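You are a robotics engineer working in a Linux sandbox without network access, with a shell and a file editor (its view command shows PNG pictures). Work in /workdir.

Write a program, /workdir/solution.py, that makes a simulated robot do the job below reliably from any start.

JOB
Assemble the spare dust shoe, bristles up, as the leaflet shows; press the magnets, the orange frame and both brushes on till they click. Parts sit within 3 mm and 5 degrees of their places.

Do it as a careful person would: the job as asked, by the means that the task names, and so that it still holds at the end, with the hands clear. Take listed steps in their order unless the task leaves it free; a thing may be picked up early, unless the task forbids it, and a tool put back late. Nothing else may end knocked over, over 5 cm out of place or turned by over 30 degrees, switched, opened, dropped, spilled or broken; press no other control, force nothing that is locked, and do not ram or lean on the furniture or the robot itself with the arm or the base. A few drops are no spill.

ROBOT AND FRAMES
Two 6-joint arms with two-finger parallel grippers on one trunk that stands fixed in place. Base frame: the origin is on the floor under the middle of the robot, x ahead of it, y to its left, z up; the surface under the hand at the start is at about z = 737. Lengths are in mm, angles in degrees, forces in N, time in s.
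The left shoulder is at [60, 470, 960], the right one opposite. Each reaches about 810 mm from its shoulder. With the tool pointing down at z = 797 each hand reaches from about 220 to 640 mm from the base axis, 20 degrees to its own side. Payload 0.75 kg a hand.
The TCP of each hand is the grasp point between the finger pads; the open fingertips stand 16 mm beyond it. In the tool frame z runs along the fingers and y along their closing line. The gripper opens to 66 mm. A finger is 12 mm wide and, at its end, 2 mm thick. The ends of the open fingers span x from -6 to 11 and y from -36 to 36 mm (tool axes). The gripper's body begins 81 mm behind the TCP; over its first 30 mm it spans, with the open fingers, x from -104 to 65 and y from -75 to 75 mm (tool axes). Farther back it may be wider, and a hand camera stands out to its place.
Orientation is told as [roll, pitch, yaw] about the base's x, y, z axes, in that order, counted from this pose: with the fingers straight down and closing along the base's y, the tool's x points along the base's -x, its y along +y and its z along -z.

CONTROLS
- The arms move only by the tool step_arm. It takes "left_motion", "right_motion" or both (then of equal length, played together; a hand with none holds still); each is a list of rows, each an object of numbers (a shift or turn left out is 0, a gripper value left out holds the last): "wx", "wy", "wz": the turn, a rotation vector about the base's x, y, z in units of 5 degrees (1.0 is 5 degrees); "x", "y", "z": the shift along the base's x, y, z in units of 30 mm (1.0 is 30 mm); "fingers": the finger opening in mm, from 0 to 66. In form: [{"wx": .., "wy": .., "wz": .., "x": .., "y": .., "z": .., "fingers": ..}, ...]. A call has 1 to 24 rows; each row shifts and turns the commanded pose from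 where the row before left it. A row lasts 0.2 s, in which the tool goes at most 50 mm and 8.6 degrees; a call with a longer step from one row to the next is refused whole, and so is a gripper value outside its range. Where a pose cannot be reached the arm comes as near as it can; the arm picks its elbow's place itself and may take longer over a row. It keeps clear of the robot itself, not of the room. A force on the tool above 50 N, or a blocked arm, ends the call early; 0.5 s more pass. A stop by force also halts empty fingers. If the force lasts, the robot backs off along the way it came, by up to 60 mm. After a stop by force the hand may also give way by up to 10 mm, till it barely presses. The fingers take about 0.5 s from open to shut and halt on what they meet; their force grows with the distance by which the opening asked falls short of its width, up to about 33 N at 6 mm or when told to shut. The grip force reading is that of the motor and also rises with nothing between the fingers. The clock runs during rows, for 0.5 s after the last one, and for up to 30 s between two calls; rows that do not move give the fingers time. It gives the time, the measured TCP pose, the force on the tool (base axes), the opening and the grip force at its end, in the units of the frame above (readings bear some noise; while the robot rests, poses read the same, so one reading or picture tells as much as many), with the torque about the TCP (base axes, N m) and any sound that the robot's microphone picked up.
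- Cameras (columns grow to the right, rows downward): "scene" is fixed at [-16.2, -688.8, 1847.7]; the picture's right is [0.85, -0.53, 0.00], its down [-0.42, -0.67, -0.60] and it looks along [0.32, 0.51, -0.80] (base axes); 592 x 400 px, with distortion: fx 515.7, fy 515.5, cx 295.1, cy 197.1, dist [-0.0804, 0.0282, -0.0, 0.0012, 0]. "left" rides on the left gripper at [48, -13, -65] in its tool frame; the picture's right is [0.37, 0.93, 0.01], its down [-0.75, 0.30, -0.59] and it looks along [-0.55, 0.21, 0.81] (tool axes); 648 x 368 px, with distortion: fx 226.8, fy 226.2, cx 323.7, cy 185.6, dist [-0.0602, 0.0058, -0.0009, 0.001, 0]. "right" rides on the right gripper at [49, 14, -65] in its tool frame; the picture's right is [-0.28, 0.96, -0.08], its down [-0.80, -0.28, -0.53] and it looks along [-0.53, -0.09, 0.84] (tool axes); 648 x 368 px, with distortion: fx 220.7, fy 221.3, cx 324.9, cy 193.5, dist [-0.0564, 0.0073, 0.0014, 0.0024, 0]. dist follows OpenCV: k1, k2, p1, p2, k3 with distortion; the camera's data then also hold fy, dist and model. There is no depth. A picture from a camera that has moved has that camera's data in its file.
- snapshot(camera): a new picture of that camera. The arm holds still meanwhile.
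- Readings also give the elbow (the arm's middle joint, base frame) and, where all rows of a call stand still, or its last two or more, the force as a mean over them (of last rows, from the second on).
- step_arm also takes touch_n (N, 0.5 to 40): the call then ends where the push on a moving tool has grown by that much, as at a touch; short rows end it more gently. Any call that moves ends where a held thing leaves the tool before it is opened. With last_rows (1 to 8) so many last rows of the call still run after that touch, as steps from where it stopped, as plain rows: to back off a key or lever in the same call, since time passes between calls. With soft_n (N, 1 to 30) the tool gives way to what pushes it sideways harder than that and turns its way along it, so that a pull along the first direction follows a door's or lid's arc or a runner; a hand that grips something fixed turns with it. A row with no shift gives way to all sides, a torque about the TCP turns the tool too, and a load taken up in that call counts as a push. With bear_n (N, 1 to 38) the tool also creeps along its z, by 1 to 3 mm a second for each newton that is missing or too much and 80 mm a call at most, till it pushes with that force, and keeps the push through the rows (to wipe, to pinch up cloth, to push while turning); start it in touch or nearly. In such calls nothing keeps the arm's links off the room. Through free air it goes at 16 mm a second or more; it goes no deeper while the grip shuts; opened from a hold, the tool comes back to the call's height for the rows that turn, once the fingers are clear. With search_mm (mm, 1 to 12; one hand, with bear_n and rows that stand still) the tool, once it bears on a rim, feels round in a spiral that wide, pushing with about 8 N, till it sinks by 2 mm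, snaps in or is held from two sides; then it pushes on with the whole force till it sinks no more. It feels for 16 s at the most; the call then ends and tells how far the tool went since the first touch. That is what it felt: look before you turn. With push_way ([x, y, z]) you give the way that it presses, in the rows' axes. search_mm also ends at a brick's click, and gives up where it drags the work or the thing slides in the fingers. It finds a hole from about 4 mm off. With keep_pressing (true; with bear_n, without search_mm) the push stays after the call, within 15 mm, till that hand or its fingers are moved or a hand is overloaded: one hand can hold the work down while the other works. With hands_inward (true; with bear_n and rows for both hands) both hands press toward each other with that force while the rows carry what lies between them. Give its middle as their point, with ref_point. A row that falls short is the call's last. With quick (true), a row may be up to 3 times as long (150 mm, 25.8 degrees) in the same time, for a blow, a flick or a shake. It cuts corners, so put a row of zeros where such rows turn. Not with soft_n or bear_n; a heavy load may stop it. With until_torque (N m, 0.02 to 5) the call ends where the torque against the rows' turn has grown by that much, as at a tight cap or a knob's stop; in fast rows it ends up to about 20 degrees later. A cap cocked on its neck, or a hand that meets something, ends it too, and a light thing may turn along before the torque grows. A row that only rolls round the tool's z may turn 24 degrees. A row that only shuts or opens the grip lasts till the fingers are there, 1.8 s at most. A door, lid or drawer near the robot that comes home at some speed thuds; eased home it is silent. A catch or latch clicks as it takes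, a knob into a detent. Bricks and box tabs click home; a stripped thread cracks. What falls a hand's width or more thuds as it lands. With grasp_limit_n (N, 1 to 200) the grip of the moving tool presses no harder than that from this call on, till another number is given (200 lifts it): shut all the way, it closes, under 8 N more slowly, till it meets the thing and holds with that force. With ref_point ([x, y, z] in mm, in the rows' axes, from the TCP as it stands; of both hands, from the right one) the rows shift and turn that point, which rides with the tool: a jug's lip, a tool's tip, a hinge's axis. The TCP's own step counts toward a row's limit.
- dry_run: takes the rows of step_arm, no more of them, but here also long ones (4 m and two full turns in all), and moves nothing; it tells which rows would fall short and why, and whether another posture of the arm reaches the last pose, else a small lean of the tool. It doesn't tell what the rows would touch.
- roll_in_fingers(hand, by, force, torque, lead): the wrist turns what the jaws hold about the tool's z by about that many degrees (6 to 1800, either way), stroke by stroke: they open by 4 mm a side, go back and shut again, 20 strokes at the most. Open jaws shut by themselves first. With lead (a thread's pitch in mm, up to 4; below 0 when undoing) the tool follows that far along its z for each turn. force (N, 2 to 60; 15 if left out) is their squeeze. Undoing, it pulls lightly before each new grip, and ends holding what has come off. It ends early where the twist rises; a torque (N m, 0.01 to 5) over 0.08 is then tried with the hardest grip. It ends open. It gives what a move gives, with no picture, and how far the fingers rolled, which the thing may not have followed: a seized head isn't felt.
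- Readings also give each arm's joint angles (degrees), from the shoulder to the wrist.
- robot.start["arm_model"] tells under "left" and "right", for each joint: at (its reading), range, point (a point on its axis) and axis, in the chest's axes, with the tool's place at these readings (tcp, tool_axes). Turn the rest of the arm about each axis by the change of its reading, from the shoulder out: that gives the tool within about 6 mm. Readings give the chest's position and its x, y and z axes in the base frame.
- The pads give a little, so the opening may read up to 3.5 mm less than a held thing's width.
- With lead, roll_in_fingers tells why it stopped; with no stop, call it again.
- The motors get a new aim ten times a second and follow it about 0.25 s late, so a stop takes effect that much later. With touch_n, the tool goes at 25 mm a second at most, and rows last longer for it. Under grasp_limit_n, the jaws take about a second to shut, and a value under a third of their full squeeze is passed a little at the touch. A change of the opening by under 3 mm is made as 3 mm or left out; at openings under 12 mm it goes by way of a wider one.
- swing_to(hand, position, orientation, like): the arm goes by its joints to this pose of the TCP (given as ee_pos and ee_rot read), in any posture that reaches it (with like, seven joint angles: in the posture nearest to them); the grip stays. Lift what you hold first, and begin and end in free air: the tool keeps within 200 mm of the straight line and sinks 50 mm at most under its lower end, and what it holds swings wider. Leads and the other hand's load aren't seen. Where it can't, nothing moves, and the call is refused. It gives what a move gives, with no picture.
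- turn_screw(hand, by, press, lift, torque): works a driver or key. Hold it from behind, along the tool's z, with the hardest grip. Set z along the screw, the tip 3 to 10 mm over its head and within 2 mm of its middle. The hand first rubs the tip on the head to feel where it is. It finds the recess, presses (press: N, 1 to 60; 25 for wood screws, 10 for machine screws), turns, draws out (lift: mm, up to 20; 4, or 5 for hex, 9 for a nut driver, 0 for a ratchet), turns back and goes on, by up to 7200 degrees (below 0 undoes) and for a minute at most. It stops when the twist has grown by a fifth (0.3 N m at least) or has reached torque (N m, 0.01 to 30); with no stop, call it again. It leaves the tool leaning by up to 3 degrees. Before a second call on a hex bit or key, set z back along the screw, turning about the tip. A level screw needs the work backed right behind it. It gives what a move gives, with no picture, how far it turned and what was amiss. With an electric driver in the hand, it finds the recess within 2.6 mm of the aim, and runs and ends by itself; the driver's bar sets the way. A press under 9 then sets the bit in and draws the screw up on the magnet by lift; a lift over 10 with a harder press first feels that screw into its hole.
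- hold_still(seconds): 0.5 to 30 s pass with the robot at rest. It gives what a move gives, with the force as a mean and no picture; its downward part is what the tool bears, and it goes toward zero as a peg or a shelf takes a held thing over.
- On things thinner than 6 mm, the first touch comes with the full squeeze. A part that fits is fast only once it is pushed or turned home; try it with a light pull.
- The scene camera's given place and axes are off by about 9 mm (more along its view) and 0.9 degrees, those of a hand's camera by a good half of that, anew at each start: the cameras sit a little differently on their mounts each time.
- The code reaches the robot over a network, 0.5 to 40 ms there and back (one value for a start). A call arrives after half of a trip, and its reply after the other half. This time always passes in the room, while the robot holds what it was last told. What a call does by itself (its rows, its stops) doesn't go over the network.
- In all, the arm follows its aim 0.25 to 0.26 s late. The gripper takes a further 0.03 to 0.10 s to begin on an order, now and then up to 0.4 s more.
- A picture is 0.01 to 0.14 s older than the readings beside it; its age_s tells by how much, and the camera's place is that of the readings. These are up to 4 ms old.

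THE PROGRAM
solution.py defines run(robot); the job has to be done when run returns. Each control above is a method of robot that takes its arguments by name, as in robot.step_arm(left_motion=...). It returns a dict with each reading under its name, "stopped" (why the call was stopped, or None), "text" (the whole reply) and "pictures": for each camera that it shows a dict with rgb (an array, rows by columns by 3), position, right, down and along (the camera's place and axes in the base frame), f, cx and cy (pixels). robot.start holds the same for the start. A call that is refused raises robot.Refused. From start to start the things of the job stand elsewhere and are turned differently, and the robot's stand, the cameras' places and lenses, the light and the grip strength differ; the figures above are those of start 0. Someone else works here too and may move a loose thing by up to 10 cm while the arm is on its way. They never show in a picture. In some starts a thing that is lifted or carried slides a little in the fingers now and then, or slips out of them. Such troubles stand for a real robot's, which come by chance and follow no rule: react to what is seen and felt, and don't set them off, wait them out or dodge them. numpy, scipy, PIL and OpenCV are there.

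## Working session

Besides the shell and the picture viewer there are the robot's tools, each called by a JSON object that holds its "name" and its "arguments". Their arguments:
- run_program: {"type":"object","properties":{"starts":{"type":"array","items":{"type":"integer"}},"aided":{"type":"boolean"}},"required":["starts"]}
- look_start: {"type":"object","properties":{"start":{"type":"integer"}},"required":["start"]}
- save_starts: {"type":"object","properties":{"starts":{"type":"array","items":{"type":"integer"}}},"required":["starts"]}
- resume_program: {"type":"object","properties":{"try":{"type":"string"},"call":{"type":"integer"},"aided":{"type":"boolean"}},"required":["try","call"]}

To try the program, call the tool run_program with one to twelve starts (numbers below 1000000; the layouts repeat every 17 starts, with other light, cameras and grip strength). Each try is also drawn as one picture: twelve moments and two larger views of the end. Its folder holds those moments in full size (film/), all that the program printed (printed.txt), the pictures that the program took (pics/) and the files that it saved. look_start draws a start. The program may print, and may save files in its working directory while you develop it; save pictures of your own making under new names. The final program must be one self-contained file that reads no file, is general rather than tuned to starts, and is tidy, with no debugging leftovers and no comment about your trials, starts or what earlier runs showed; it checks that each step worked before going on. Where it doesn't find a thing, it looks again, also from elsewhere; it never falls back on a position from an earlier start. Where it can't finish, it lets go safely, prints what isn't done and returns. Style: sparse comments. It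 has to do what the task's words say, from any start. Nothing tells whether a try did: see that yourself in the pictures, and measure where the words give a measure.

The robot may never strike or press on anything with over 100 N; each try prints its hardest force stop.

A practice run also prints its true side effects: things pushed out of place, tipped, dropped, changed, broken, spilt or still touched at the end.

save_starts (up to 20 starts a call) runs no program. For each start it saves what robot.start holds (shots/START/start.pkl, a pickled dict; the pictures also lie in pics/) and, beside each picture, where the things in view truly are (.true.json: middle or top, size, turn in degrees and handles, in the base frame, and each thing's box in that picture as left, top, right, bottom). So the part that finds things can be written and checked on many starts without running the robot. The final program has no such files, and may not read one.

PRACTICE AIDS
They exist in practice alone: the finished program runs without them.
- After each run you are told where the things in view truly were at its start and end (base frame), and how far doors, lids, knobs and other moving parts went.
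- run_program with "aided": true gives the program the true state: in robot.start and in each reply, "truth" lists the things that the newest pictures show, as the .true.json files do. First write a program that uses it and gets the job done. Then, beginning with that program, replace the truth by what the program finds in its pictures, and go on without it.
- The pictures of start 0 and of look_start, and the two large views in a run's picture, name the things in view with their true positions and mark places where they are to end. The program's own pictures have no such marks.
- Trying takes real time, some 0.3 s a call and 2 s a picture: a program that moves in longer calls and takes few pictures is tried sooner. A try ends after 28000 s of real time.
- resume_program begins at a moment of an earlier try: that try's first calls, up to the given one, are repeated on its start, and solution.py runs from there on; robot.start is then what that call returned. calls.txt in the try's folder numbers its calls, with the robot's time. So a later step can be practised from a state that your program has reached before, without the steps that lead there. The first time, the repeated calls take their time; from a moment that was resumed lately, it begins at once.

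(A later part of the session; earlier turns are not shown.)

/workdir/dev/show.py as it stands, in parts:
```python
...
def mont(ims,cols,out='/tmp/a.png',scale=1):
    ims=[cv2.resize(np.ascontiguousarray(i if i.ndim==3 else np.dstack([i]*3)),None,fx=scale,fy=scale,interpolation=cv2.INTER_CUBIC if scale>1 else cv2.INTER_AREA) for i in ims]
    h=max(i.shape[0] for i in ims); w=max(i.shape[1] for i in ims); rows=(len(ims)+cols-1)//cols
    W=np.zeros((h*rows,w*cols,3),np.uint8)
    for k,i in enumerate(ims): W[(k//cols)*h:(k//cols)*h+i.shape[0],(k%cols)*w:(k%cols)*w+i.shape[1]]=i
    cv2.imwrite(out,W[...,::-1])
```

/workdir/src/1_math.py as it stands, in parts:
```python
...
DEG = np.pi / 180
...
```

```bash
cd /workdir && ls . src dev runs && cat src/1_math.py src/2_arm.py
```

```text
.:
dev
pics
runs
shots
solution.py
src
start0

dev:
base0.py
bias.py
build.sh
cal1.py
fitbody.py
fitfing.py
fitframe.py
fitkin.py
geo0.py
kin0.py
lib.py
mont.py
plotresp.py
show.py
t1.py
x_survey.py

runs:
002_start4
003_start4
004_start1
005_start1
006_start0
006_start10
006_start12
006_start13
006_start14
006_start15
006_start16
006_start2
006_start3
006_start5
006_start6
006_start7

src:
1_math.py
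2_arm.py
3_shapes.py
4_vision.py
"""Assembles the spare dust shoe: magnets, collar and grille, frame, brushes.

Lengths are in mm, angles in radians, poses are 4 x 4 matrices.
"""
import itertools

import cv2
import numpy as np
from scipy.ndimage import gaussian_filter1d
from scipy.optimize import least_squares
from scipy.spatial.transform import Rotation

DEG = np.pi / 180
UP = np.array([0.0, 0.0, 1.0])
ORIGIN = np.zeros(3)


class Failed(Exception):
    """A step did not work; it may be tried again."""


# ---------------------------------------------------------------- poses

def rot(vector):
    return cv2.Rodrigues(np.array(vector, float))[0]


def rotvec(matrix):
    return Rotation.from_matrix(matrix).as_rotvec()


def pose(rotation, position):
    T = np.eye(4)
    T[:3, :3], T[:3, 3] = rotation, position
    return T


def shift(x, y, z):
    x, y, z = np.broadcast_arrays(x, y, z)
    T = np.tile(np.eye(4), x.shape + (1, 1))
    T[..., 0, 3], T[..., 1, 3], T[..., 2, 3] = x, y, z
    return T


def turn(axis, angle):
    i, j = {'x': (1, 2), 'y': (2, 0), 'z': (0, 1)}[axis]
    T = np.tile(np.eye(4), np.shape(angle) + (1, 1))
    T[..., i, i] = T[..., j, j] = np.cos(angle)
    T[..., j, i] = np.sin(angle)
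    T[..., i, j] = -T[..., j, i]
    return T


def flat(x, y, z, yaw):
    return shift(x, y, z) @ turn('z', yaw)


def raised(T, height):
    return shift(0, 0, height) @ T


def yaw_of(T):
    return np.arctan2(T[..., 1, 0], T[..., 0, 0])


def tilt_of(T):
    return np.arccos(np.clip(np.abs(T[..., 2, 2]), 0, 1))


def wrap(angle, period=2 * np.pi):
    return (angle + period / 2) % period - period / 2


def apply(T, points):
    points = np.asarray(points, float)
    if points.ndim == 1:
        return T[..., :3, :3] @ points + T[..., :3, 3]
    return points @ np.swapaxes(T[..., :3, :3], -1, -2) + T[..., None, :3, 3]


def twisted(T, twist, point):
    """T shifted and turned (base axes) about a point given in its own frame."""
    R = rot(twist[3:]) @ T[:3, :3]
    return pose(R, apply(T, point) + twist[:3] - R @ point)


def gap(A, B, point=ORIGIN):
    """The twist about a point of their own frame that takes A to B."""
    return np.r_[apply(B, point) - apply(A, point), rotvec(B[:3, :3] @ A[:3, :3].T)]


def norm(v):
    return np.linalg.norm(v, axis=-1)


inv = np.linalg.inv


# ---------------------------------------------------------------- arms

DOWN = turn('y', np.pi)
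TIP = np.array([3.5, 0.0, 16.0])
UPPER_ARM, FOREARM, HAND = np.array([59.55, 0.0, 300.0]), 300.0, 199.74
JOINT_LOW = np.array([-170, -60, 36, -100, 14, -170]) * DEG
JOINT_HIGH = np.array([170, 65, 155, 100, 121, 170]) * DEG
DEAD_BAND = np.array([0.22, 0.70, 0.45, 0.15, 0.08, 0.30]) * DEG
SAG = np.array([0.0, -1.5, -0.35, 0.0, 0.0, 0.0]) * DEG
STIFFNESS = np.array([110.0, 240.0, 230.0, 40.0, 100.0, 25.0]) * 1000


def forward(shoulder, q):
    """Tool pose, joint axes and points on them."""
    R1 = rot([0, 0, q[0]])
    R2 = R1 @ rot([0, q[1], 0])
    R3 = R2 @ rot([0, q[2], 0])
    R4 = R3 @ rot([0, 0, q[3]])
    R6 = R4 @ rot([0, q[4], 0]) @ rot([0, 0, q[5]])
    elbow = shoulder + R2 @ UPPER_ARM
    wrist = elbow + FOREARM * R3[:, 2]
    axes = np.array([UP, R1[:, 1], R1[:, 1], R3[:, 2], R4[:, 1], R6[:, 2]])
    return pose(R6, wrist + HAND * R6[:, 2]), axes, np.array([shoulder, shoulder, elbow, wrist, wrist, wrist])


def backward(shoulder, T):
    """Joint angles for one tool pose or many; out of reach, the elbow comes out straight."""
    wrist = T[..., :3, 3] - HAND * T[..., :3, 2] - shoulder
    upper, crook = norm(UPPER_ARM), np.arctan2(UPPER_ARM[0], UPPER_ARM[2])
    bend = np.arccos(np.clip((norm(wrist) ** 2 - upper ** 2 - FOREARM ** 2) / (2 * upper * FOREARM), -1, 1))
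    waist = np.arctan2(wrist[..., 1], wrist[..., 0])
    lean = (np.arctan2(norm(wrist[..., :2]), wrist[..., 2]) - crook
            - np.arctan2(FOREARM * np.sin(bend), upper + FOREARM * np.cos(bend)))
    M = turn('y', -(lean + bend + crook)) @ turn('z', -waist) @ T
    return np.stack([waist, lean, bend + crook, np.arctan2(M[..., 1, 2], M[..., 0, 2]),
                     np.arccos(np.clip(M[..., 2, 2], -1, 1)), np.arctan2(M[..., 2, 1], -M[..., 2, 0])], -1)


def in_range(q, margin=0.0):
    return ((q > JOINT_LOW + margin) & (q < JOINT_HIGH - margin)).all(-1)


def camera_pose(picture):
    U, _, V = np.linalg.svd(np.array([picture['right'], picture['down'], picture['along']], float).T)
    return pose(U @ V, picture['position'])


class Arm:
    """One arm, steered joint by joint so that sag and friction can be allowed for."""

    def __init__(self, robot, side):
        self.robot, self.side = robot, side
        start = robot.start
        self.shoulder = np.round(start['chest position']) + start['arm_model'][side]['point'][1]
        self.signs = np.array([-1, 1, 1, -1, 1, -1] if side == 'left' else [1] * 6)
        self.offsets = np.zeros(6)
        self.clicks = 0
        self.load = None
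        self.read(start)
        self.mount = inv(self.pose) @ camera_pose(start['pictures'][side])
        self.aim = backward(self.shoulder, pose(DOWN[:3, :3], self.pose[:3, 3] + 12 * UP))
        self.lead = np.array([SAG - DEAD_BAND, SAG + DEAD_BAND])
        self.heading = np.zeros(6)

    def read(self, reply):
        def value(name):
            return np.array(reply[f'{self.side}_{name}'], float)

        q = value('joint angles')[[0, 1, 3, 4, 5, 6]] * self.signs * DEG
        told = pose(Rotation.from_euler('xyz', value('ee_rot') * DEG).as_matrix() @ DOWN[:3, :3], value('ee_pos'))
        T, axes, points = forward(self.shoulder, q)
        weight = 1 / np.repeat([0.12, 0.06 * DEG], 3)
        J = np.c_[np.cross(axes, T[:3, 3] - points), axes].T * weight[:, None]
        self.joints = q + np.linalg.solve(J.T @ J + np.eye(6) / (0.03 * DEG) ** 2, J.T @ (gap(T, told) * weight))
        self.opening = float(value('opening'))
        self.force, self.torque = value('contact_force'), value('ft_torque') * 1000
        self.clicks += reply['text'].count('click')

    @property
    def pose(self):
        return forward(self.shoulder, self.joints + self.offsets)[0]

    def solve(self, T):
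        return backward(self.shoulder, T) - self.offsets

    def jacobian(self, point):
        T, axes, points = forward(self.shoulder, self.joints + self.offsets)
        return np.c_[np.cross(axes, apply(T, point) - points), axes].T

    def play(self, aims, fingers=None, rest=0, **options):
        """Sends joint aims as rows; False if the robot stopped short."""
        rows, last = [], forward(self.shoulder, self.aim)[0]
        for aim in aims:
            T = forward(self.shoulder, aim)[0]
            step = gap(last, T)
            count = int(max(norm(step[:3]) / 48, norm(step[3:]) / (8.3 * DEG))) + 1
            step = step / count / np.repeat([30, 5 * DEG], 3)
            rows += [dict(zip(('x', 'y', 'z', 'wx', 'wy', 'wz'), map(float, step))) for _ in range(count)]
            last, self.aim = T, aim
        rows += [{'x': 0.0} for _ in range(rest)]
        if fingers is not None:
            rows[0]['fingers'] = float(np.clip(fingers, 0, 66))
        for first in range(0, len(rows), 24):
            reply = self.robot.step_arm(**{f'{self.side}_motion': rows[first:first + 24]}, **options)
            self.read(reply)
            if reply['stopped']:
                self.aim = self.joints + self.lead.mean(0)
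                return False
        return True

    def aim_for(self, q, heading):
        """The aim that brings the joints to rest at q when they come from the given side."""
        middle, half = self.lead.mean(0), (self.lead[1] - self.lead[0]) / 2
        return q + (middle + heading * half) * self.weight_on(q)

    @staticmethod
    def weight_on(q):
        reach = 306 * np.sin(q[1] + 0.196) + FOREARM * np.sin(q[1] + q[2])
        return np.array([1, 0.2 + 0.8 * reach / 540, 1, 1, 1, 1])

    def follow(self, path, free=True, **options):
        """Runs through joint positions; in free air it learns how far each joint trails its aim."""
        aims, before, last, heading = [], self.joints, self.joints.copy(), self.heading.copy()
        moved = np.zeros(6, bool)
        for q in path:
            moving = np.abs(q - last) > 0.03 * DEG
            heading[moving], last[moving] = np.sign(q - last)[moving], q[moving]
            moved |= moving
            aims.append(np.where(moved, self.aim_for(last, heading), self.aim))
        self.heading = heading
        done = self.play(aims, **options)
        if done and free:
            error = (self.aim - self.aim_for(self.joints, heading)) / self.weight_on(self.joints)
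            sure = ((self.joints - before) * heading > 0.1 * DEG) | (error * heading > 0)
            error = np.clip(error, -0.5 * DEG, 0.5 * DEG) * (moved & sure)
            self.lead += error * np.where(np.array([[-1], [1]]) == heading, 0.75, 0.35)
        return done

    def line(self, goal, point=TIP, pace=12.0, **options):
        """Moves a point of the tool straight to its place in the goal pose, pace mm a row."""
        start = self.pose
        twist = gap(start, goal, point)
        count = int(max(norm(twist[:3]) / pace, norm(twist[3:]) / (0.4 * pace * DEG))) + 1
        path = self.solve(np.array([twisted(start, twist * (k + 1) / count, point) for k in range(count)]))
        if not in_range(path, -4 * DEG).all():
            raise Failed(f'the {self.side} arm does not reach')
        return self.follow(path, **options)

    def settle(self, goal, point=TIP, within=0.4, tries=6):
        """Nudges the tool until the point is in place; shoulder and elbow move only if they must."""
        allowed = within * np.array([1, 1, 2.2, 1.3 * DEG, 1.3 * DEG, 0.7 * DEG])
        for _ in range(tries):
            error = gap(self.pose, goal, point) / allowed
            if max(norm(error[:2]), np.abs(error[2:]).max()) < 1:
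                return True
            if np.abs(error).max() * within > 5:
                self.line(goal, point)
                continue
            weight = np.array([3, 3, 1, 1, 1, 2])
            J = self.jacobian(point) / allowed[:, None]
            for used in ([0, 3, 4, 5], [0, 1, 3, 4, 5], list(range(6))):
                step = np.zeros(6)
                step[used] = np.linalg.lstsq(J[:, used] * weight[:, None], error * weight, rcond=None)[0]
                if np.abs(J @ step - error).max() < 0.7:
                    break
            self.follow([self.joints + step])
        return False

    def bear(self, force, point=TIP, rest=1):
        """Pushes straight down with this force from where the tool stands."""
        torque = self.jacobian(point)[2] * -force
        heading = np.clip(torque / 1500, -1, 1)
        aim = self.aim_for(self.joints, heading) + torque / STIFFNESS
        self.heading = np.where(np.abs(heading) > 0.5, np.sign(heading), self.heading)
        return self.play([(self.aim + aim) / 2, aim], rest=rest)

    def fingers(self, opening, **options):
        return self.play([], fingers=opening, rest=3, **options)
```

```bash
cd /workdir && cat src/3_shapes.py src/4_vision.py && cat dev/lib.py dev/x_survey.py dev/build.sh
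```

```text
# ---------------------------------------------------------------- shapes
# Drawing sizes; the kit's scale is measured. Body, frame and brushes share one frame of
# reference: its origin lies under the spindle bore and x points to the hose bore.

WIDE_END, NARROW_END, SPAN = 52.0, 43.0, 88.0
FLANK = np.arccos((WIDE_END - NARROW_END) / SPAN)
SOCKETS = np.array([[46.0, 28.0], [46.0, -28.0]])


def circle(x, y, radius, count, outward=1):
    angle = (np.arange(count) + 0.5) * 2 * np.pi / count
    normals = np.c_[np.cos(angle), np.sin(angle)]
    return normals * radius + [x, y], normals * outward


def oval(inset, outward=1):
    along = np.linspace(0, 1, 24)[1:-1]
    angle = np.r_[np.linspace(FLANK, 2 * np.pi - FLANK, 42), 0 * along - FLANK,
                  np.linspace(-FLANK, FLANK, 34), 0 * along + FLANK]
    share = np.r_[np.zeros(42), along, np.ones(34), along[::-1]]
    normals = np.c_[np.cos(angle), np.sin(angle)]
    radius = WIDE_END + (NARROW_END - WIDE_END) * share - inset
    return normals * radius[:, None] + np.c_[SPAN * share, 0 * share], normals * outward


def oval_distance(x, y):
    y = np.abs(y)
    along = x * np.sin(FLANK) - y * np.cos(FLANK)
    return np.where(along < 0, np.hypot(x, y) - WIDE_END,
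                    np.where(along > SPAN * np.sin(FLANK), np.hypot(x - SPAN, y) - NARROW_END,
                             y * np.sin(FLANK) + x * np.cos(FLANK) - WIDE_END))


def socket_distance(x, y):
    return np.hypot(x - SOCKETS[0, 0], np.abs(y) - SOCKETS[0, 1])


def between(value, low, high):
    return np.maximum(low - value, value - high)


def joined(*pieces):
    return tuple(np.concatenate(column) for column in zip(*pieces))


def chosen(piece, keep):
    return tuple(column[keep] for column in piece)


def rim(curve, z):
    """A level edge: its points, tangents and outward directions."""
    points, normals = curve
    zero = np.zeros(len(points))
    return np.c_[points, zero + z], np.c_[-normals[:, 1], normals[:, 0], zero], np.c_[normals, zero]


def facing(curve, eye):
    """How squarely the wall under each point faces the eye, from -1 to 1."""
    sight = eye - np.c_[curve[0], np.zeros(len(curve[0]))]
    return (sight[:, :2] * curve[1]).sum(1) / norm(sight)


def silhouette(curve, eye, low, high):
    return rim(curve, np.where(facing(curve, eye) > 0, low, high))


def upright_edge(point, outward, heights):
    ones = np.ones((len(heights), 1))
    return np.c_[ones * point, heights], ones * UP, ones * np.r_[outward, 0]


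def flanks(radius, eye, heights):
    """The two straight outlines of a cylinder about z."""
    spread = np.arccos(min(radius / max(norm(eye[:2]), 1e-6), 1))
    angles = np.arctan2(eye[1], eye[0]) + np.array([-spread, spread])
    heights = heights if spread > 0.6 else heights[:0]
    return joined(*(upright_edge(radius * n, n, heights) for n in np.c_[np.cos(angles), np.sin(angles)]))


def whiteness(rgb):
    return rgb[..., :2].min(-1)


def orangeness(rgb):
    return 0.7 * (rgb[..., 0] - rgb[..., 2])


def darkness(rgb):
    return -60 * np.log(rgb.max(-1).clip(0) + 40)


def greyness(rgb):
    return 300 * (rgb[..., 0] - rgb[..., 2]) / (rgb[..., 0] + rgb[..., 2] + 40).clip(1)


class Body:
    height = 16.0
    middle = np.array([39.5, 0.0, 16.0])
    tone = staticmethod(whiteness)
    curve = joined(oval(0), circle(0, 0, 29, 40, -1), circle(SPAN, 0, 22, 32, -1),
                   *(circle(x, y, 6.4, 12, -1) for x, y in SOCKETS))

    def distance(self, x, y, z):
        bores = np.maximum(29 - np.hypot(x, y), 22 - np.hypot(x - SPAN, y))
        return np.maximum(np.maximum(oval_distance(x, y), bores), between(z, 0, self.height))

    def outline(self, eye):
        return rim(self.curve, self.height)


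class Frame:
    height, band = 8.0, 20.0
    middle = np.array([39.5, 0.0, 4.0])
    tone = staticmethod(orangeness)

    def __init__(self):
        inner = oval(self.band, -1)
        eyes = joined(*(circle(x, y, 9.7, 16) for x, y in SOCKETS))
        self.curve = joined(oval(0), chosen(inner, socket_distance(*inner[0].T) > 12),
                            chosen(eyes, oval_distance(*eyes[0].T) < -self.band - 2),
                            *(circle(x, y, 6.4, 10, -1) for x, y in SOCKETS))

    def distance(self, x, y, z):
        eye = socket_distance(x, y)
        plan = np.maximum(np.minimum(between(oval_distance(x, y), -self.band, 0), eye - 9.7), 6.4 - eye)
        return np.maximum(plan, between(z, 0, self.height))

    def outline(self, eye):
        side = facing(self.curve, eye)
        broad = side * self.height / norm(eye - self.middle) > 0.02
        return joined(rim(chosen(self.curve, (side < 0.03) | broad), self.height), rim(chosen(self.curve, broad), 0))


class Brush:
    height, band, strip = 44.0, 9.0, 8.0
    tone = staticmethod(darkness)

    def __init__(self, end, opens):
        self.end, self.opens = end, opens
        self.middle = np.array([end - 45.0 * opens, 0.0, 4.0])
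        walls = joined(oval(0), oval(self.band, -1))
        outer = (WIDE_END - end * np.cos(FLANK)) / np.sin(FLANK)
        across = outer - self.band * np.array([0.25, 0.5, 0.75])
        ends = np.c_[np.full(6, end), np.r_[across, -across]], np.tile([opens, 0.0], (6, 1))
        self.curve = joined(chosen(walls, (end - walls[0][:, 0]) * opens > 1.5), ends)
        self.corners = [(np.array([end, side * y]), np.array([0.0, side * out]))
                        for side in (1, -1) for y, out in ((outer, 1), (outer - self.band, -1))]

    def distance(self, x, y, z):
        thinner = np.where(z > self.strip, 1.0, 0.0)
        plan = np.maximum(between(oval_distance(x, y), -self.band, 0), (x - self.end) * self.opens) + thinner
        return np.maximum(plan, between(z, 0, self.height))

    def outline(self, eye):
        edges = [rim(chosen(self.curve, facing(self.curve, eye) > 0), 0)]
        for corner, side in self.corners:
            sight = eye[:2] - corner
            if sight[0] * self.opens * (sight @ side) < 0:
                edges.append(upright_edge(corner, side + [self.opens, 0], np.linspace(1.5, self.strip - 1, 4)))
        return joined(*edges)


class Collar:
    height, radius, bore = 22.0, 28.5, 25.0
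    middle = np.array([0.0, 0.0, 11.0])
    tone = staticmethod(darkness)
    curve = joined(circle(0, 0, radius, 40), circle(0, 0, bore, 32, -1))

    def distance(self, x, y, z):
        return np.maximum(between(np.hypot(x, y), self.bore, self.radius), between(z, 0, self.height))

    def outline(self, eye):
        return joined(silhouette(self.curve, eye, 0, self.height), flanks(self.radius, eye, np.linspace(3, 19, 5)))


class Grille:
    height, radius, deck, knob = 21.0, 21.5, 6.0, 6.0
    middle = np.array([0.0, 0.0, 6.0])
    tone = staticmethod(greyness)
    curve = circle(0, 0, radius, 40)

    def distance(self, x, y, z):
        r = np.hypot(x, y)
        return np.minimum(np.maximum(r - self.radius, between(z, 0, self.deck)),
                          np.maximum(r - self.knob, between(z, 0, self.height)))

    def outline(self, eye):
        return rim(self.curve, self.deck)


class Magnet:
    height, radius, bevel = 15.0, 6.0, 1.0
    middle = np.array([0.0, 0.0, 7.5])
    tone = staticmethod(greyness)
    curve = circle(0, 0, radius, 20)

    def distance(self, x, y, z):
        return np.maximum(np.hypot(x, y) - self.radius, between(z, self.bevel, self.height - self.bevel))

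    def outline(self, eye):
        near, far = (self.bevel, self.height - self.bevel)
        side = facing(self.curve, eye) > 0
        return joined(rim(chosen(self.curve, side == (eye[2] > near)), near),
                      rim(chosen(self.curve, side == (eye[2] < far)), far),
                      flanks(self.radius, eye, np.linspace(2, 13, 8)))


class Fingers:
    """The two fingers in the tool frame."""
    middle = TIP
    tone = staticmethod(darkness)

    def __init__(self, opening):
        self.half = opening / 2

    def section(self, back):
        """The x and y spans of one finger at a distance behind its tip."""
        return (-1.34 - 0.357 * back, 8.39 + 0.203 * back,
                self.half + 0.098 * back, self.half + 2.09 + 0.4305 * back)

    def distance(self, x, y, z):
        back = TIP[2] - z
        x0, x1, y0, y1 = self.section(back)
        knuckle = np.clip(back - 48, 0, 14) * 0.8
        return np.maximum(np.maximum(between(x, x0, x1 + knuckle), between(np.abs(y), y0, y1)), between(back, 0, 80))

    def outline(self, eye):
        edges = []
        for side in (1, -1):
            for i, j, length, outward in ((1, 3, 36, 1), (0, 2, 55, -1)):
                back = np.linspace(1.5, length, 16)
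                spans = self.section(back)
                points = np.c_[spans[i], side * spans[j], TIP[2] - back]
                edges.append((points, np.gradient(points, axis=0), np.tile([outward, side * outward, 0], (16, 1))))
            tip = np.c_[np.linspace(1, 6, 4), np.full(4, side * self.half), np.full(4, TIP[2])]
            edges.append((tip, np.tile([1.0, 0, 0], (4, 1)), np.tile([0, -side, 0.2], (4, 1))))
        return joined(*edges)


class Part:
    """A shape with a size and a place."""

    def __init__(self, name, shape, T=None, scale=1.0):
        self.name, self.shape, self.pose, self.scale = name, shape, T, scale

    @property
    def middle(self):
        return self.shape.middle * self.scale

    @property
    def place(self):
        return apply(self.pose, self.middle)

    def at(self, T):
        return Part(self.name, self.shape, T, self.scale)

    def distance(self, points):
        local = (points - self.pose[:3, 3]) @ self.pose[:3, :3] / self.scale
        return self.shape.distance(local[..., 0], local[..., 1], local[..., 2]) * self.scale


# ---------------------------------------------------------------- pictures

class View:
    """A picture from a hand's camera; its place follows the arm's calibration."""

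    def __init__(self, arm, picture):
        self.arm, self.joints, self.opening = arm, arm.joints, arm.opening
        self.rgb = np.asarray(picture['rgb'], np.float32)
        self.focal = np.array([picture['f'], picture.get('fy', picture['f'])])
        self.centre = np.array([picture['cx'], picture['cy']])
        self.lens = np.array(picture.get('dist', np.zeros(5)), float)
        self.locate()

    def locate(self):
        self.tool = forward(self.arm.shoulder, self.joints + self.arm.offsets)[0]
        self.pose = self.tool @ self.arm.mount
        self.eye = self.pose[:3, 3]
        self.fingers = Part('fingers', Fingers(self.opening), self.tool)

    def project(self, points):
        local = (points - self.eye) @ self.pose[:3, :3]
        depth = np.maximum(local[..., 2], 1)
        x, y = local[..., 0] / depth, local[..., 1] / depth
        r = np.minimum(x * x + y * y, 7)
        k1, k2, p1, p2, k3 = self.lens
        gain, near = 1 + r * (k1 + r * (k2 + r * k3)), r < 7
        return np.stack([x * gain + near * (2 * p1 * x * y + p2 * (r + 2 * x * x)),
                         y * gain + near * (p1 * (r + 2 * y * y) + 2 * p2 * x * y)], -1) * self.focal + self.centre

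    def ground(self, pixels, z):
        """Where the rays through these pixels meet the level z."""
        K = np.array([[self.focal[0], 0, self.centre[0]], [0, self.focal[1], self.centre[1]], [0, 0, 1]])
        plain = cv2.undistortPointsIter(np.array(pixels, float).reshape(-1, 1, 2), K, self.lens, None, None,
                                        (3, 40, 1e-4)).reshape(-1, 2)
        rays = np.c_[plain, np.ones(len(plain))] @ self.pose[:3, :3].T
        return self.eye + rays * ((z - self.eye[2]) / np.minimum(rays[:, 2], -1e-3))[:, None]

    def inside(self, pixels, border=3):
        return ((pixels > border) & (pixels < np.array(self.rgb.shape[1::-1]) - 1 - border)).all(-1)

    def sample(self, pixels, image=None):
        return cv2.remap(self.rgb if image is None else image, pixels.astype(np.float32), None, cv2.INTER_LINEAR,
                         borderMode=cv2.BORDER_REPLICATE)

    def hidden(self, points, things, margin=0.0):
        sight = self.eye - points
        length = norm(sight)[:, None]
        steps = np.minimum(np.r_[0.8, 1.6:60:1.8, 62:110:4], length)
        samples = points[:, None] + sight[:, None] * (steps / length)[..., None]
        covered = np.zeros(len(points), bool)
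        for thing in things:
            covered |= thing.distance(samples).min(1) < margin
        return covered

    def behind_fingers(self, points, margin=1.0):
        sight = points - self.eye
        length = norm(sight)[:, None]
        samples = self.eye + sight[:, None] * (np.minimum(np.r_[12:135:2.0], length) / length)[..., None]
        return self.fingers.distance(samples).min(1) < margin

    def edges_of(self, part, others=()):
        """The part's visible outline, as points, tangents and outward directions in its own frame."""
        points, tangents, outward = part.shape.outline(apply(inv(part.pose), self.eye) / part.scale)
        edge = points * part.scale, tangents, outward
        edge = chosen(edge, self.inside(self.project(apply(part.pose, edge[0]))))
        if isinstance(part.shape, Fingers) or not len(edge[0]):
            return edge
        world = apply(part.pose, edge[0])
        near = [other for other in others if norm(other.place - part.place) < 260]
        return chosen(edge, ~(self.hidden(world, [part], -0.15) | self.hidden(world, near, 0.5)
                              | self.behind_fingers(world)))

    def across(self, T, edge):
        """Pixels of an outline and its outward normals in the picture."""
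        pixels = self.project(apply(T, edge[0]))
        along = self.project(apply(T, edge[0] + 0.05 * edge[1])) - pixels
        normals = along[..., ::-1] * [1, -1] / (norm(along)[..., None] + 1e-12)
        out = self.project(apply(T, edge[0] + 0.05 * edge[2])) - pixels
        return pixels, normals * np.sign((out * normals).sum(-1))[..., None]

    def seek(self, pixels, normals, tone, radius):
        """For each outline point, the offset of the best matching edge along its normal, or nan."""
        steps = np.arange(-radius - 2.5, radius + 2.51, 0.25)
        profile = tone(self.sample(pixels[:, None] + normals[:, None] * steps[None, :, None]))
        slope = -4 * gaussian_filter1d(profile, 2.6, axis=1, order=1)
        peaks = (slope >= np.roll(slope, 1, 1)) & (slope > np.roll(slope, -1, 1)) & (np.abs(steps) <= radius)
        merit = np.where(peaks, slope, 0) * np.exp(-0.5 * (steps / radius) ** 2)
        best, row = merit.argmax(1).clip(1, len(steps) - 2), np.arange(len(pixels))
        a, b, c = slope[row, best - 1], slope[row, best], slope[row, best + 1]
        offset = steps[best] + 0.125 * (a - c) / np.minimum(a - 2 * b + c, -1e-6)
        return np.where((merit[row, best] > 0) & (b > 4.5), offset, np.nan)


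class Match:
    """A part's pose fitted to the edges in pictures, near a prior pose with the given spread."""

    def __init__(self, views, part, spread, others=(), point=None, start=None, radii=(7, 4, 2.5, 1.5)):
        point = part.middle if point is None else point
        prior = np.zeros((7, 7))
        prior[:6, :6] = np.diag(1 / np.square(spread)) if np.ndim(spread) == 1 else inv(spread)
        prior[6, 6] = 1 / 0.2 ** 2
        T, bloom = part.pose if start is None else start, 0.0
        self.pose, self.share, self.count, self.error, self.information = T, 0.0, 0, 9.0, prior[:6, :6]
        for radius in radii:
            found, expected = [], 0
            for view in views:
                edge = view.edges_of(part.at(T), others)
                if len(edge[0]):
                    pixels, normals = view.across(T, edge)
                    offset = view.seek(pixels, normals, part.shape.tone, radius)
                    expected += len(offset)
                    found.append((view,) + chosen((edge[0], pixels + normals * offset[:, None], normals),
                                                  np.isfinite(offset)))
            if sum(len(item[1]) for item in found) < 6:
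                self.share, self.count = 0.0, 0
                return
            for _ in range(4):
                J, miss = joined(*(self.linearised(T, point, *item) for item in found))
                miss = miss - bloom
                weight = 1 / (1 + (miss / (radius / 4)) ** 2) / max(0.5, radius / 5) ** 2
                H = J.T @ (J * weight[:, None]) + prior
                step = np.linalg.solve(H, J.T @ (miss * weight) - prior @ np.r_[gap(part.pose, T, point), bloom])
                T, bloom = twisted(T, step[:6], point), bloom + step[6]
            self.pose, self.information = T, inv(inv(H)[:6, :6])
            self.count = int((np.abs(miss) < 0.8).sum())
            self.share, self.error = self.count / expected, float(np.median(np.abs(miss)))

    @staticmethod
    def linearised(T, point, view, points, targets, normals):
        world = apply(T, points)
        pixels = view.project(world)
        slope = ((view.project(world + 0.01 * np.eye(3)[:, None]) - pixels) * normals).sum(-1).T / 0.01
        return (np.c_[slope, np.cross(world - apply(T, point), slope), np.ones(len(world))],
                ((targets - pixels) * normals).sum(1))


def contrast(view, part, poses, others=(), reach=1.5):
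    """How well the part's outline, as seen at its present pose, meets edges at each of these poses."""
    edge = view.edges_of(part, others)
    if len(edge[0]) < 6:
        return np.zeros(len(poses))
    edge = chosen(edge, slice(None, None, len(edge[0]) // 70 + 1))
    pixels, normals = view.across(poses, edge)
    step = part.shape.tone(view.sample(pixels - reach * normals)) - part.shape.tone(view.sample(pixels + reach * normals))
    return (np.tanh(step / 30) * view.inside(pixels)).mean(1)


def spread(level, height, tilt, yaw):
    return np.array([level, level, height, tilt * DEG, tilt * DEG, yaw * DEG])


def find_mount(view):
    """Where the camera truly sits on the hand, from the fingers' outline."""
    fingers = view.fingers
    point = view.arm.mount[:3, 3]
    grid = np.arange(-18, 18.1, 2.0)
    poses = fingers.pose @ shift(*np.array(list(itertools.product(grid, grid[2:-2], grid))).T)
    start = poses[contrast(view, fingers, poses, reach=2.5).argmax()]
    match = Match([view], fingers, spread(6, 6, 0.4, 0.4), point=point, start=start)
    return match, inv(match.pose) @ view.pose


import glob,sys,pickle,json
for _f in sorted(glob.glob('/workdir/src/[0-9]_*.py')): exec(compile(open(_f).read(),_f,'exec'))
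from show import mont
np.set_printoptions(precision=2,suppress=True,linewidth=200)
class FakeRobot:
    def __init__(s,start): s.start=start
def overlay(view,parts,others=(),sc=2,crop=None,gamma=.75):
    im=cv2.resize((255*(view.rgb/255)**gamma).astype(np.uint8),None,fx=sc,fy=sc,interpolation=cv2.INTER_CUBIC)
    for p in parts:
        e=view.edges_of(p,[o for o in others if o.name!=p.name])
        if not len(e[0]): continue
        px,n=view.across(p.pose,e); off=view.seek(px,n,p.shape.tone,1.5)
        for u,o in zip((px+.5)*sc-.5,off): cv2.circle(im,tuple(np.round(u*16).astype(int)),15,(0,255,0) if abs(o)<.8 else (255,0,255),-1,cv2.LINE_AA,4)
    if crop:
        u=((view.project(parts[0].place)+.5)*sc).clip(0,[648*sc,368*sc]).astype(int); im=np.pad(im,((crop,crop),(crop,crop),(0,0)))[u[1]:u[1]+2*crop,u[0]:u[0]+2*crop]
    return im
def run(robot):
    import pickle
    arms={h:Arm(robot,h) for h in('left','right')}; log=[]
    T={t['name']:t for t in robot.start['truth']}
    def go(arm,G):
        q=arm.solve(G); q0=arm.joints; assert in_range(q,-.05),q/DEG
        n=int(np.abs(q-q0).max()/(5*DEG))+2
        arm.follow([q0+(q-q0)*(k+1)/n for k in range(n)],rest=2)
        e=gap(G,arm.pose,TIP)/[1,1,1,DEG,DEG,DEG]
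        return e
    def snap(arm,tag,e):
        r=robot.snapshot(camera=arm.side); log.append(dict(tag=tag,side=arm.side,joints=arm.joints,opening=arm.opening,pic=r['pictures'][arm.side],truth=r['truth'],err=e,lead=arm.lead.copy()))
    for h,sg in(('left',1),('right',-1)): go(arms[h],flat(300,470*sg,1020,0)@DOWN)
    for h,sg,y in(('left',1,230),('right',-1,-120)):
        arm=arms[h]
        for x,z,pitch in((230,980,0),(360,980,0),(470,960,-22)):
            snap(arm,'survey',go(arm,shift(x,y,z)@turn('y',pitch*DEG)@turn('z',-sg*15*DEG)@DOWN))
        c=(np.array(T['dust shoe body']['centre'])+T['brush frame']['centre'])/2
        d=c-arm.shoulder; az=np.arctan2(d[1],d[0]); r=norm(d[:2])
        for reach,swing,spin,h_ in((400,0,0,330),(565,-14,-70,400),(565,10,60,400),(550,0,160,360)):
            w=np.r_[arm.shoulder[:2]+reach*np.array([np.cos(az+sg*swing*DEG),np.sin(az+sg*swing*DEG)]),c[2]+h_]
            z=(c-w)/norm(c-w); ax=np.cross(-UP,z); R=rot(ax/norm(ax)*np.arccos(-z[2]))@(turn('z',az+sg*spin*DEG)@DOWN)[:3,:3]
            G=pose(R,w+HAND*z)
            if in_range(arm.solve(G)): snap(arm,'cal',go(arm,G))
        go(arm,flat(300,470*sg,1020,0)@DOWN)
    pickle.dump((robot.start,log),open('log.pkl','wb'))
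#!/bin/bash
# build.sh [extra files appended after the library]
cd /workdir; cat src/[0-9]_*.py "$@" > solution.py; python3 -c "import ast;ast.parse(open('solution.py').read())"
```

```bash
cd /workdir && cat dev/show.py dev/mont.py dev/t1.py; cat > /tmp/v.py <<'E'
import sys; sys.path.insert(0,'/workdir/dev')
from lib import *
s,log=pickle.load(open('/workdir/runs/006_start0/log.pkl','rb'))
ims=[np.asarray(l['pic']['rgb'])[::-1,::-1] for l in log]
mont(ims,3)
for l in log: print(l['tag'],l['side'],l['err'],l['lead'].mean(0)/DEG)
for t in s['truth']: print(t)
E
python3 /tmp/v.py
```

```text
import numpy as np, cv2
def mont(ims,cols,out='/tmp/a.png',scale=1):
    ims=[cv2.resize(np.ascontiguousarray(i if i.ndim==3 else np.dstack([i]*3)),None,fx=scale,fy=scale,interpolation=cv2.INTER_CUBIC if scale>1 else cv2.INTER_AREA) for i in ims]
    h=max(i.shape[0] for i in ims); w=max(i.shape[1] for i in ims); rows=(len(ims)+cols-1)//cols
    W=np.zeros((h*rows,w*cols,3),np.uint8)
    for k,i in enumerate(ims): W[(k//cols)*h:(k//cols)*h+i.shape[0],(k%cols)*w:(k%cols)*w+i.shape[1]]=i
    cv2.imwrite(out,W[...,::-1])
import sys
from PIL import Image
# usage: mont.py out cols scale rot files...
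out,cols,scale,rot=sys.argv[1],int(sys.argv[2]),float(sys.argv[3]),int(sys.argv[4])
ims=[]
for f in sys.argv[5:]:
    box=None
    if '@' in f:
        f,b=f.split('@'); box=tuple(map(int,b.split(',')))
    im=Image.open(f).convert('RGB')
    if box: im=im.crop(box)
    im=im.rotate(rot,expand=True)
    ims.append(im.resize((int(im.width*scale),int(im.height*scale)),Image.LANCZOS))
w=max(i.width for i in ims); h=max(i.height for i in ims)
rows=(len(ims)+cols-1)//cols
W=Image.new('RGB',(w*cols,h*rows))
for i,im in enumerate(ims): W.paste(im,((i%cols)*w,(i//cols)*h))
W.save(out)
from lib import *
import time
L=pickle.load(open('../runs/004_start1/log.pkl','rb')); st=pickle.load(open('../shots/1/start.pkl','rb'))
CAL={'left':[.51,.36,-.6,-1.12,1.03,-.13],'right':[.29,.14,.14,-1.05,-.22,-1.75]}
arms={h:Arm(FakeRobot(st),h) for h in CAL}
def view(i):
    a=arms[L[i][1]]; a.read(L[i][3]); return View(a,L[i][2]['pictures'][a.side])
for h,i in (('left',36),('right',88)):
    arms[h].offsets=np.array(CAL[h])*DEG; t=time.time(); m,M=find_mount(view(i)); print(m.share,m.error,gap(arms[h].mount,M)/[1,1,1,DEG,DEG,DEG],time.time()-t); arms[h].mount=M
S=.9737; Z0=749.2-16*S
def mk(name,shape,x,y,yaw): return Part(name,shape,flat(x,y,Z0,yaw*DEG)@shift(-shape.middle[0]*S,0,0),S)
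parts=[mk('brush frame',Frame(),324,57,-100),mk('wide brush',Brush(45,1),328,-127,-169),mk('narrow brush',Brush(47,-1),495,342,9),mk('spindle collar',Collar(),362,233,0),mk('hose grille',Grille(),422,-123,0),
 Part('magnet plug',Magnet(),flat(442,-77,Z0+6*S,155*DEG)@turn('x',np.pi/2)@shift(0,0,-7.5*S),S)]
if __name__=='__main__':
  ims=[]
  for p in parts:
    vs=[view(i) for i,l in enumerate(L) if l[0]==p.name][:6]
    for v in vs:
        t=time.time(); m=Match([v],p,spread(5,.3,.1,5),radii=(10,7,4,2.5,1.5)); print(p.name,gap(p.pose,m.pose,p.middle)/[1,1,1,DEG,DEG,DEG],'%.2f %d %.2f t %.2f'%(m.share,m.count,m.error,time.time()-t))
        ims.append(overlay(v,[p.at(m.pose)],sc={'m':6,'h':3,'s':3}.get(p.name[0],1.5),crop=150))
  mont(ims[6:],6)
survey left [ 0.29  0.39 -1.   -0.1   0.42 -0.17] [-0.09 -1.35 -0.53  0.11  0.07 -0.33]
survey left [ 0.37  1.68 -0.15 -0.17  0.11  0.12] [-0.28 -1.25 -0.66  0.22  0.12 -0.47]
survey left [-1.15 -2.08  0.52  0.03  0.11 -0.  ] [-0.11 -1.3  -0.52  0.21 -0.06 -0.34]
cal left [-0.98 -1.12  0.71  0.08 -0.05 -0.22] [-0.02 -1.3  -0.42  0.16 -0.19 -0.34]
cal left [ 0.1   0.11  0.02  0.04 -0.03 -0.17] [-0.03 -1.31 -0.4   0.17 -0.21 -0.44]
survey right [-1.27 -2.37 -4.3  -0.52  0.34  0.04] [-0.11 -1.32 -0.9  -0.06  0.38  0.1 ]
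survey right [ 3.58 -1.8   0.36  0.19 -0.18  0.22] [ 0.15 -1.31 -0.87 -0.06  0.49  0.37]
survey right [-2.28  0.95 -2.01 -0.11  0.28 -0.05] [ 0.03 -1.36 -0.96 -0.09  0.44  0.23]
cal right [ 0.33  0.24 -3.35 -0.35  0.33 -0.01] [ 0.03 -1.64 -0.78 -0.09  0.32  0.22]
cal right [ 0.11  1.74  2.25  0.54 -0.24  0.31] [ 0.03 -1.49 -0.81 -0.09  0.51  0.38]
{'name': 'dust shoe body', 'centre': [484.0, -35.0, 745.0], 'size': [181.0, 103.0, 16.0], 'yaw': -109.0, 'tilt': 0, 'foot_top_z': [737.0, 753.0]}
{'name': 'spindle collar', 'centre': [277.0, 144.0, 748.0], 'size': [56.0, 56.0, 22.0], 'yaw': 3.0, 'tilt': 0, 'foot_top_z': [737.0, 759.0]}
{'name': 'hose grille', 'centre': [321.0, -286.0, 747.0], 'size': [43.0, 43.0, 21.0], 'yaw': 130.0, 'tilt': 0, 'foot_top_z': [737.0, 758.0]}
{'name': 'magnet plug', 'centre': [519.0, -182.0, 743.0], 'size': [12.0, 12.0, 15.0], 'yaw': 120.0, 'tilt': 90, 'foot_top_z': [737.0, 749.0]}
{'name': 'magnet plug', 'centre': [684.0, -227.0, 743.0], 'size': [12.0, 12.0, 15.0], 'yaw': 26.0, 'tilt': 90, 'foot_top_z': [737.0, 749.0]}
{'name': 'brush frame', 'centre': [360.0, -128.0, 745.0], 'size': [181.0, 103.0, 17.0], 'yaw': -77.0, 'tilt': 0, 'foot_top_z': [737.0, 754.0]}
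{'name': 'wide brush', 'centre': [369.0, 269.0, 759.0], 'size': [96.0, 103.0, 44.0], 'yaw': -179.0, 'tilt': 0, 'foot_top_z': [737.0, 781.0]}
{'name': 'narrow brush', 'centre': [474.0, -237.0, 759.0], 'size': [83.0, 93.0, 44.0], 'yaw': 93.0, 'tilt': 0, 'foot_top_z': [737.0, 781.0]}
{'name': 'leaflet', 'centre': [662.0, 60.0, 869.0], 'size': [420.0, 193.0, 265.0], 'yaw': -88.0, 'tilt': 0, 'foot_top_z': [737.0, 1002.0]}
{'name': 'jog wheel', 'centre': [367.0, 396.0, 748.0], 'size': [55.0, 55.0, 23.0], 'yaw': -65.0, 'tilt': 0, 'foot_top_z': [737.0, 760.0]}
{'name': 'selector knob', 'centre': [470.0, 380.0, 749.0], 'size': [21.0, 23.0, 24.0], 'yaw': -90.0, 'tilt': 0, 'foot_top_z': [737.0, 761.0]}
```

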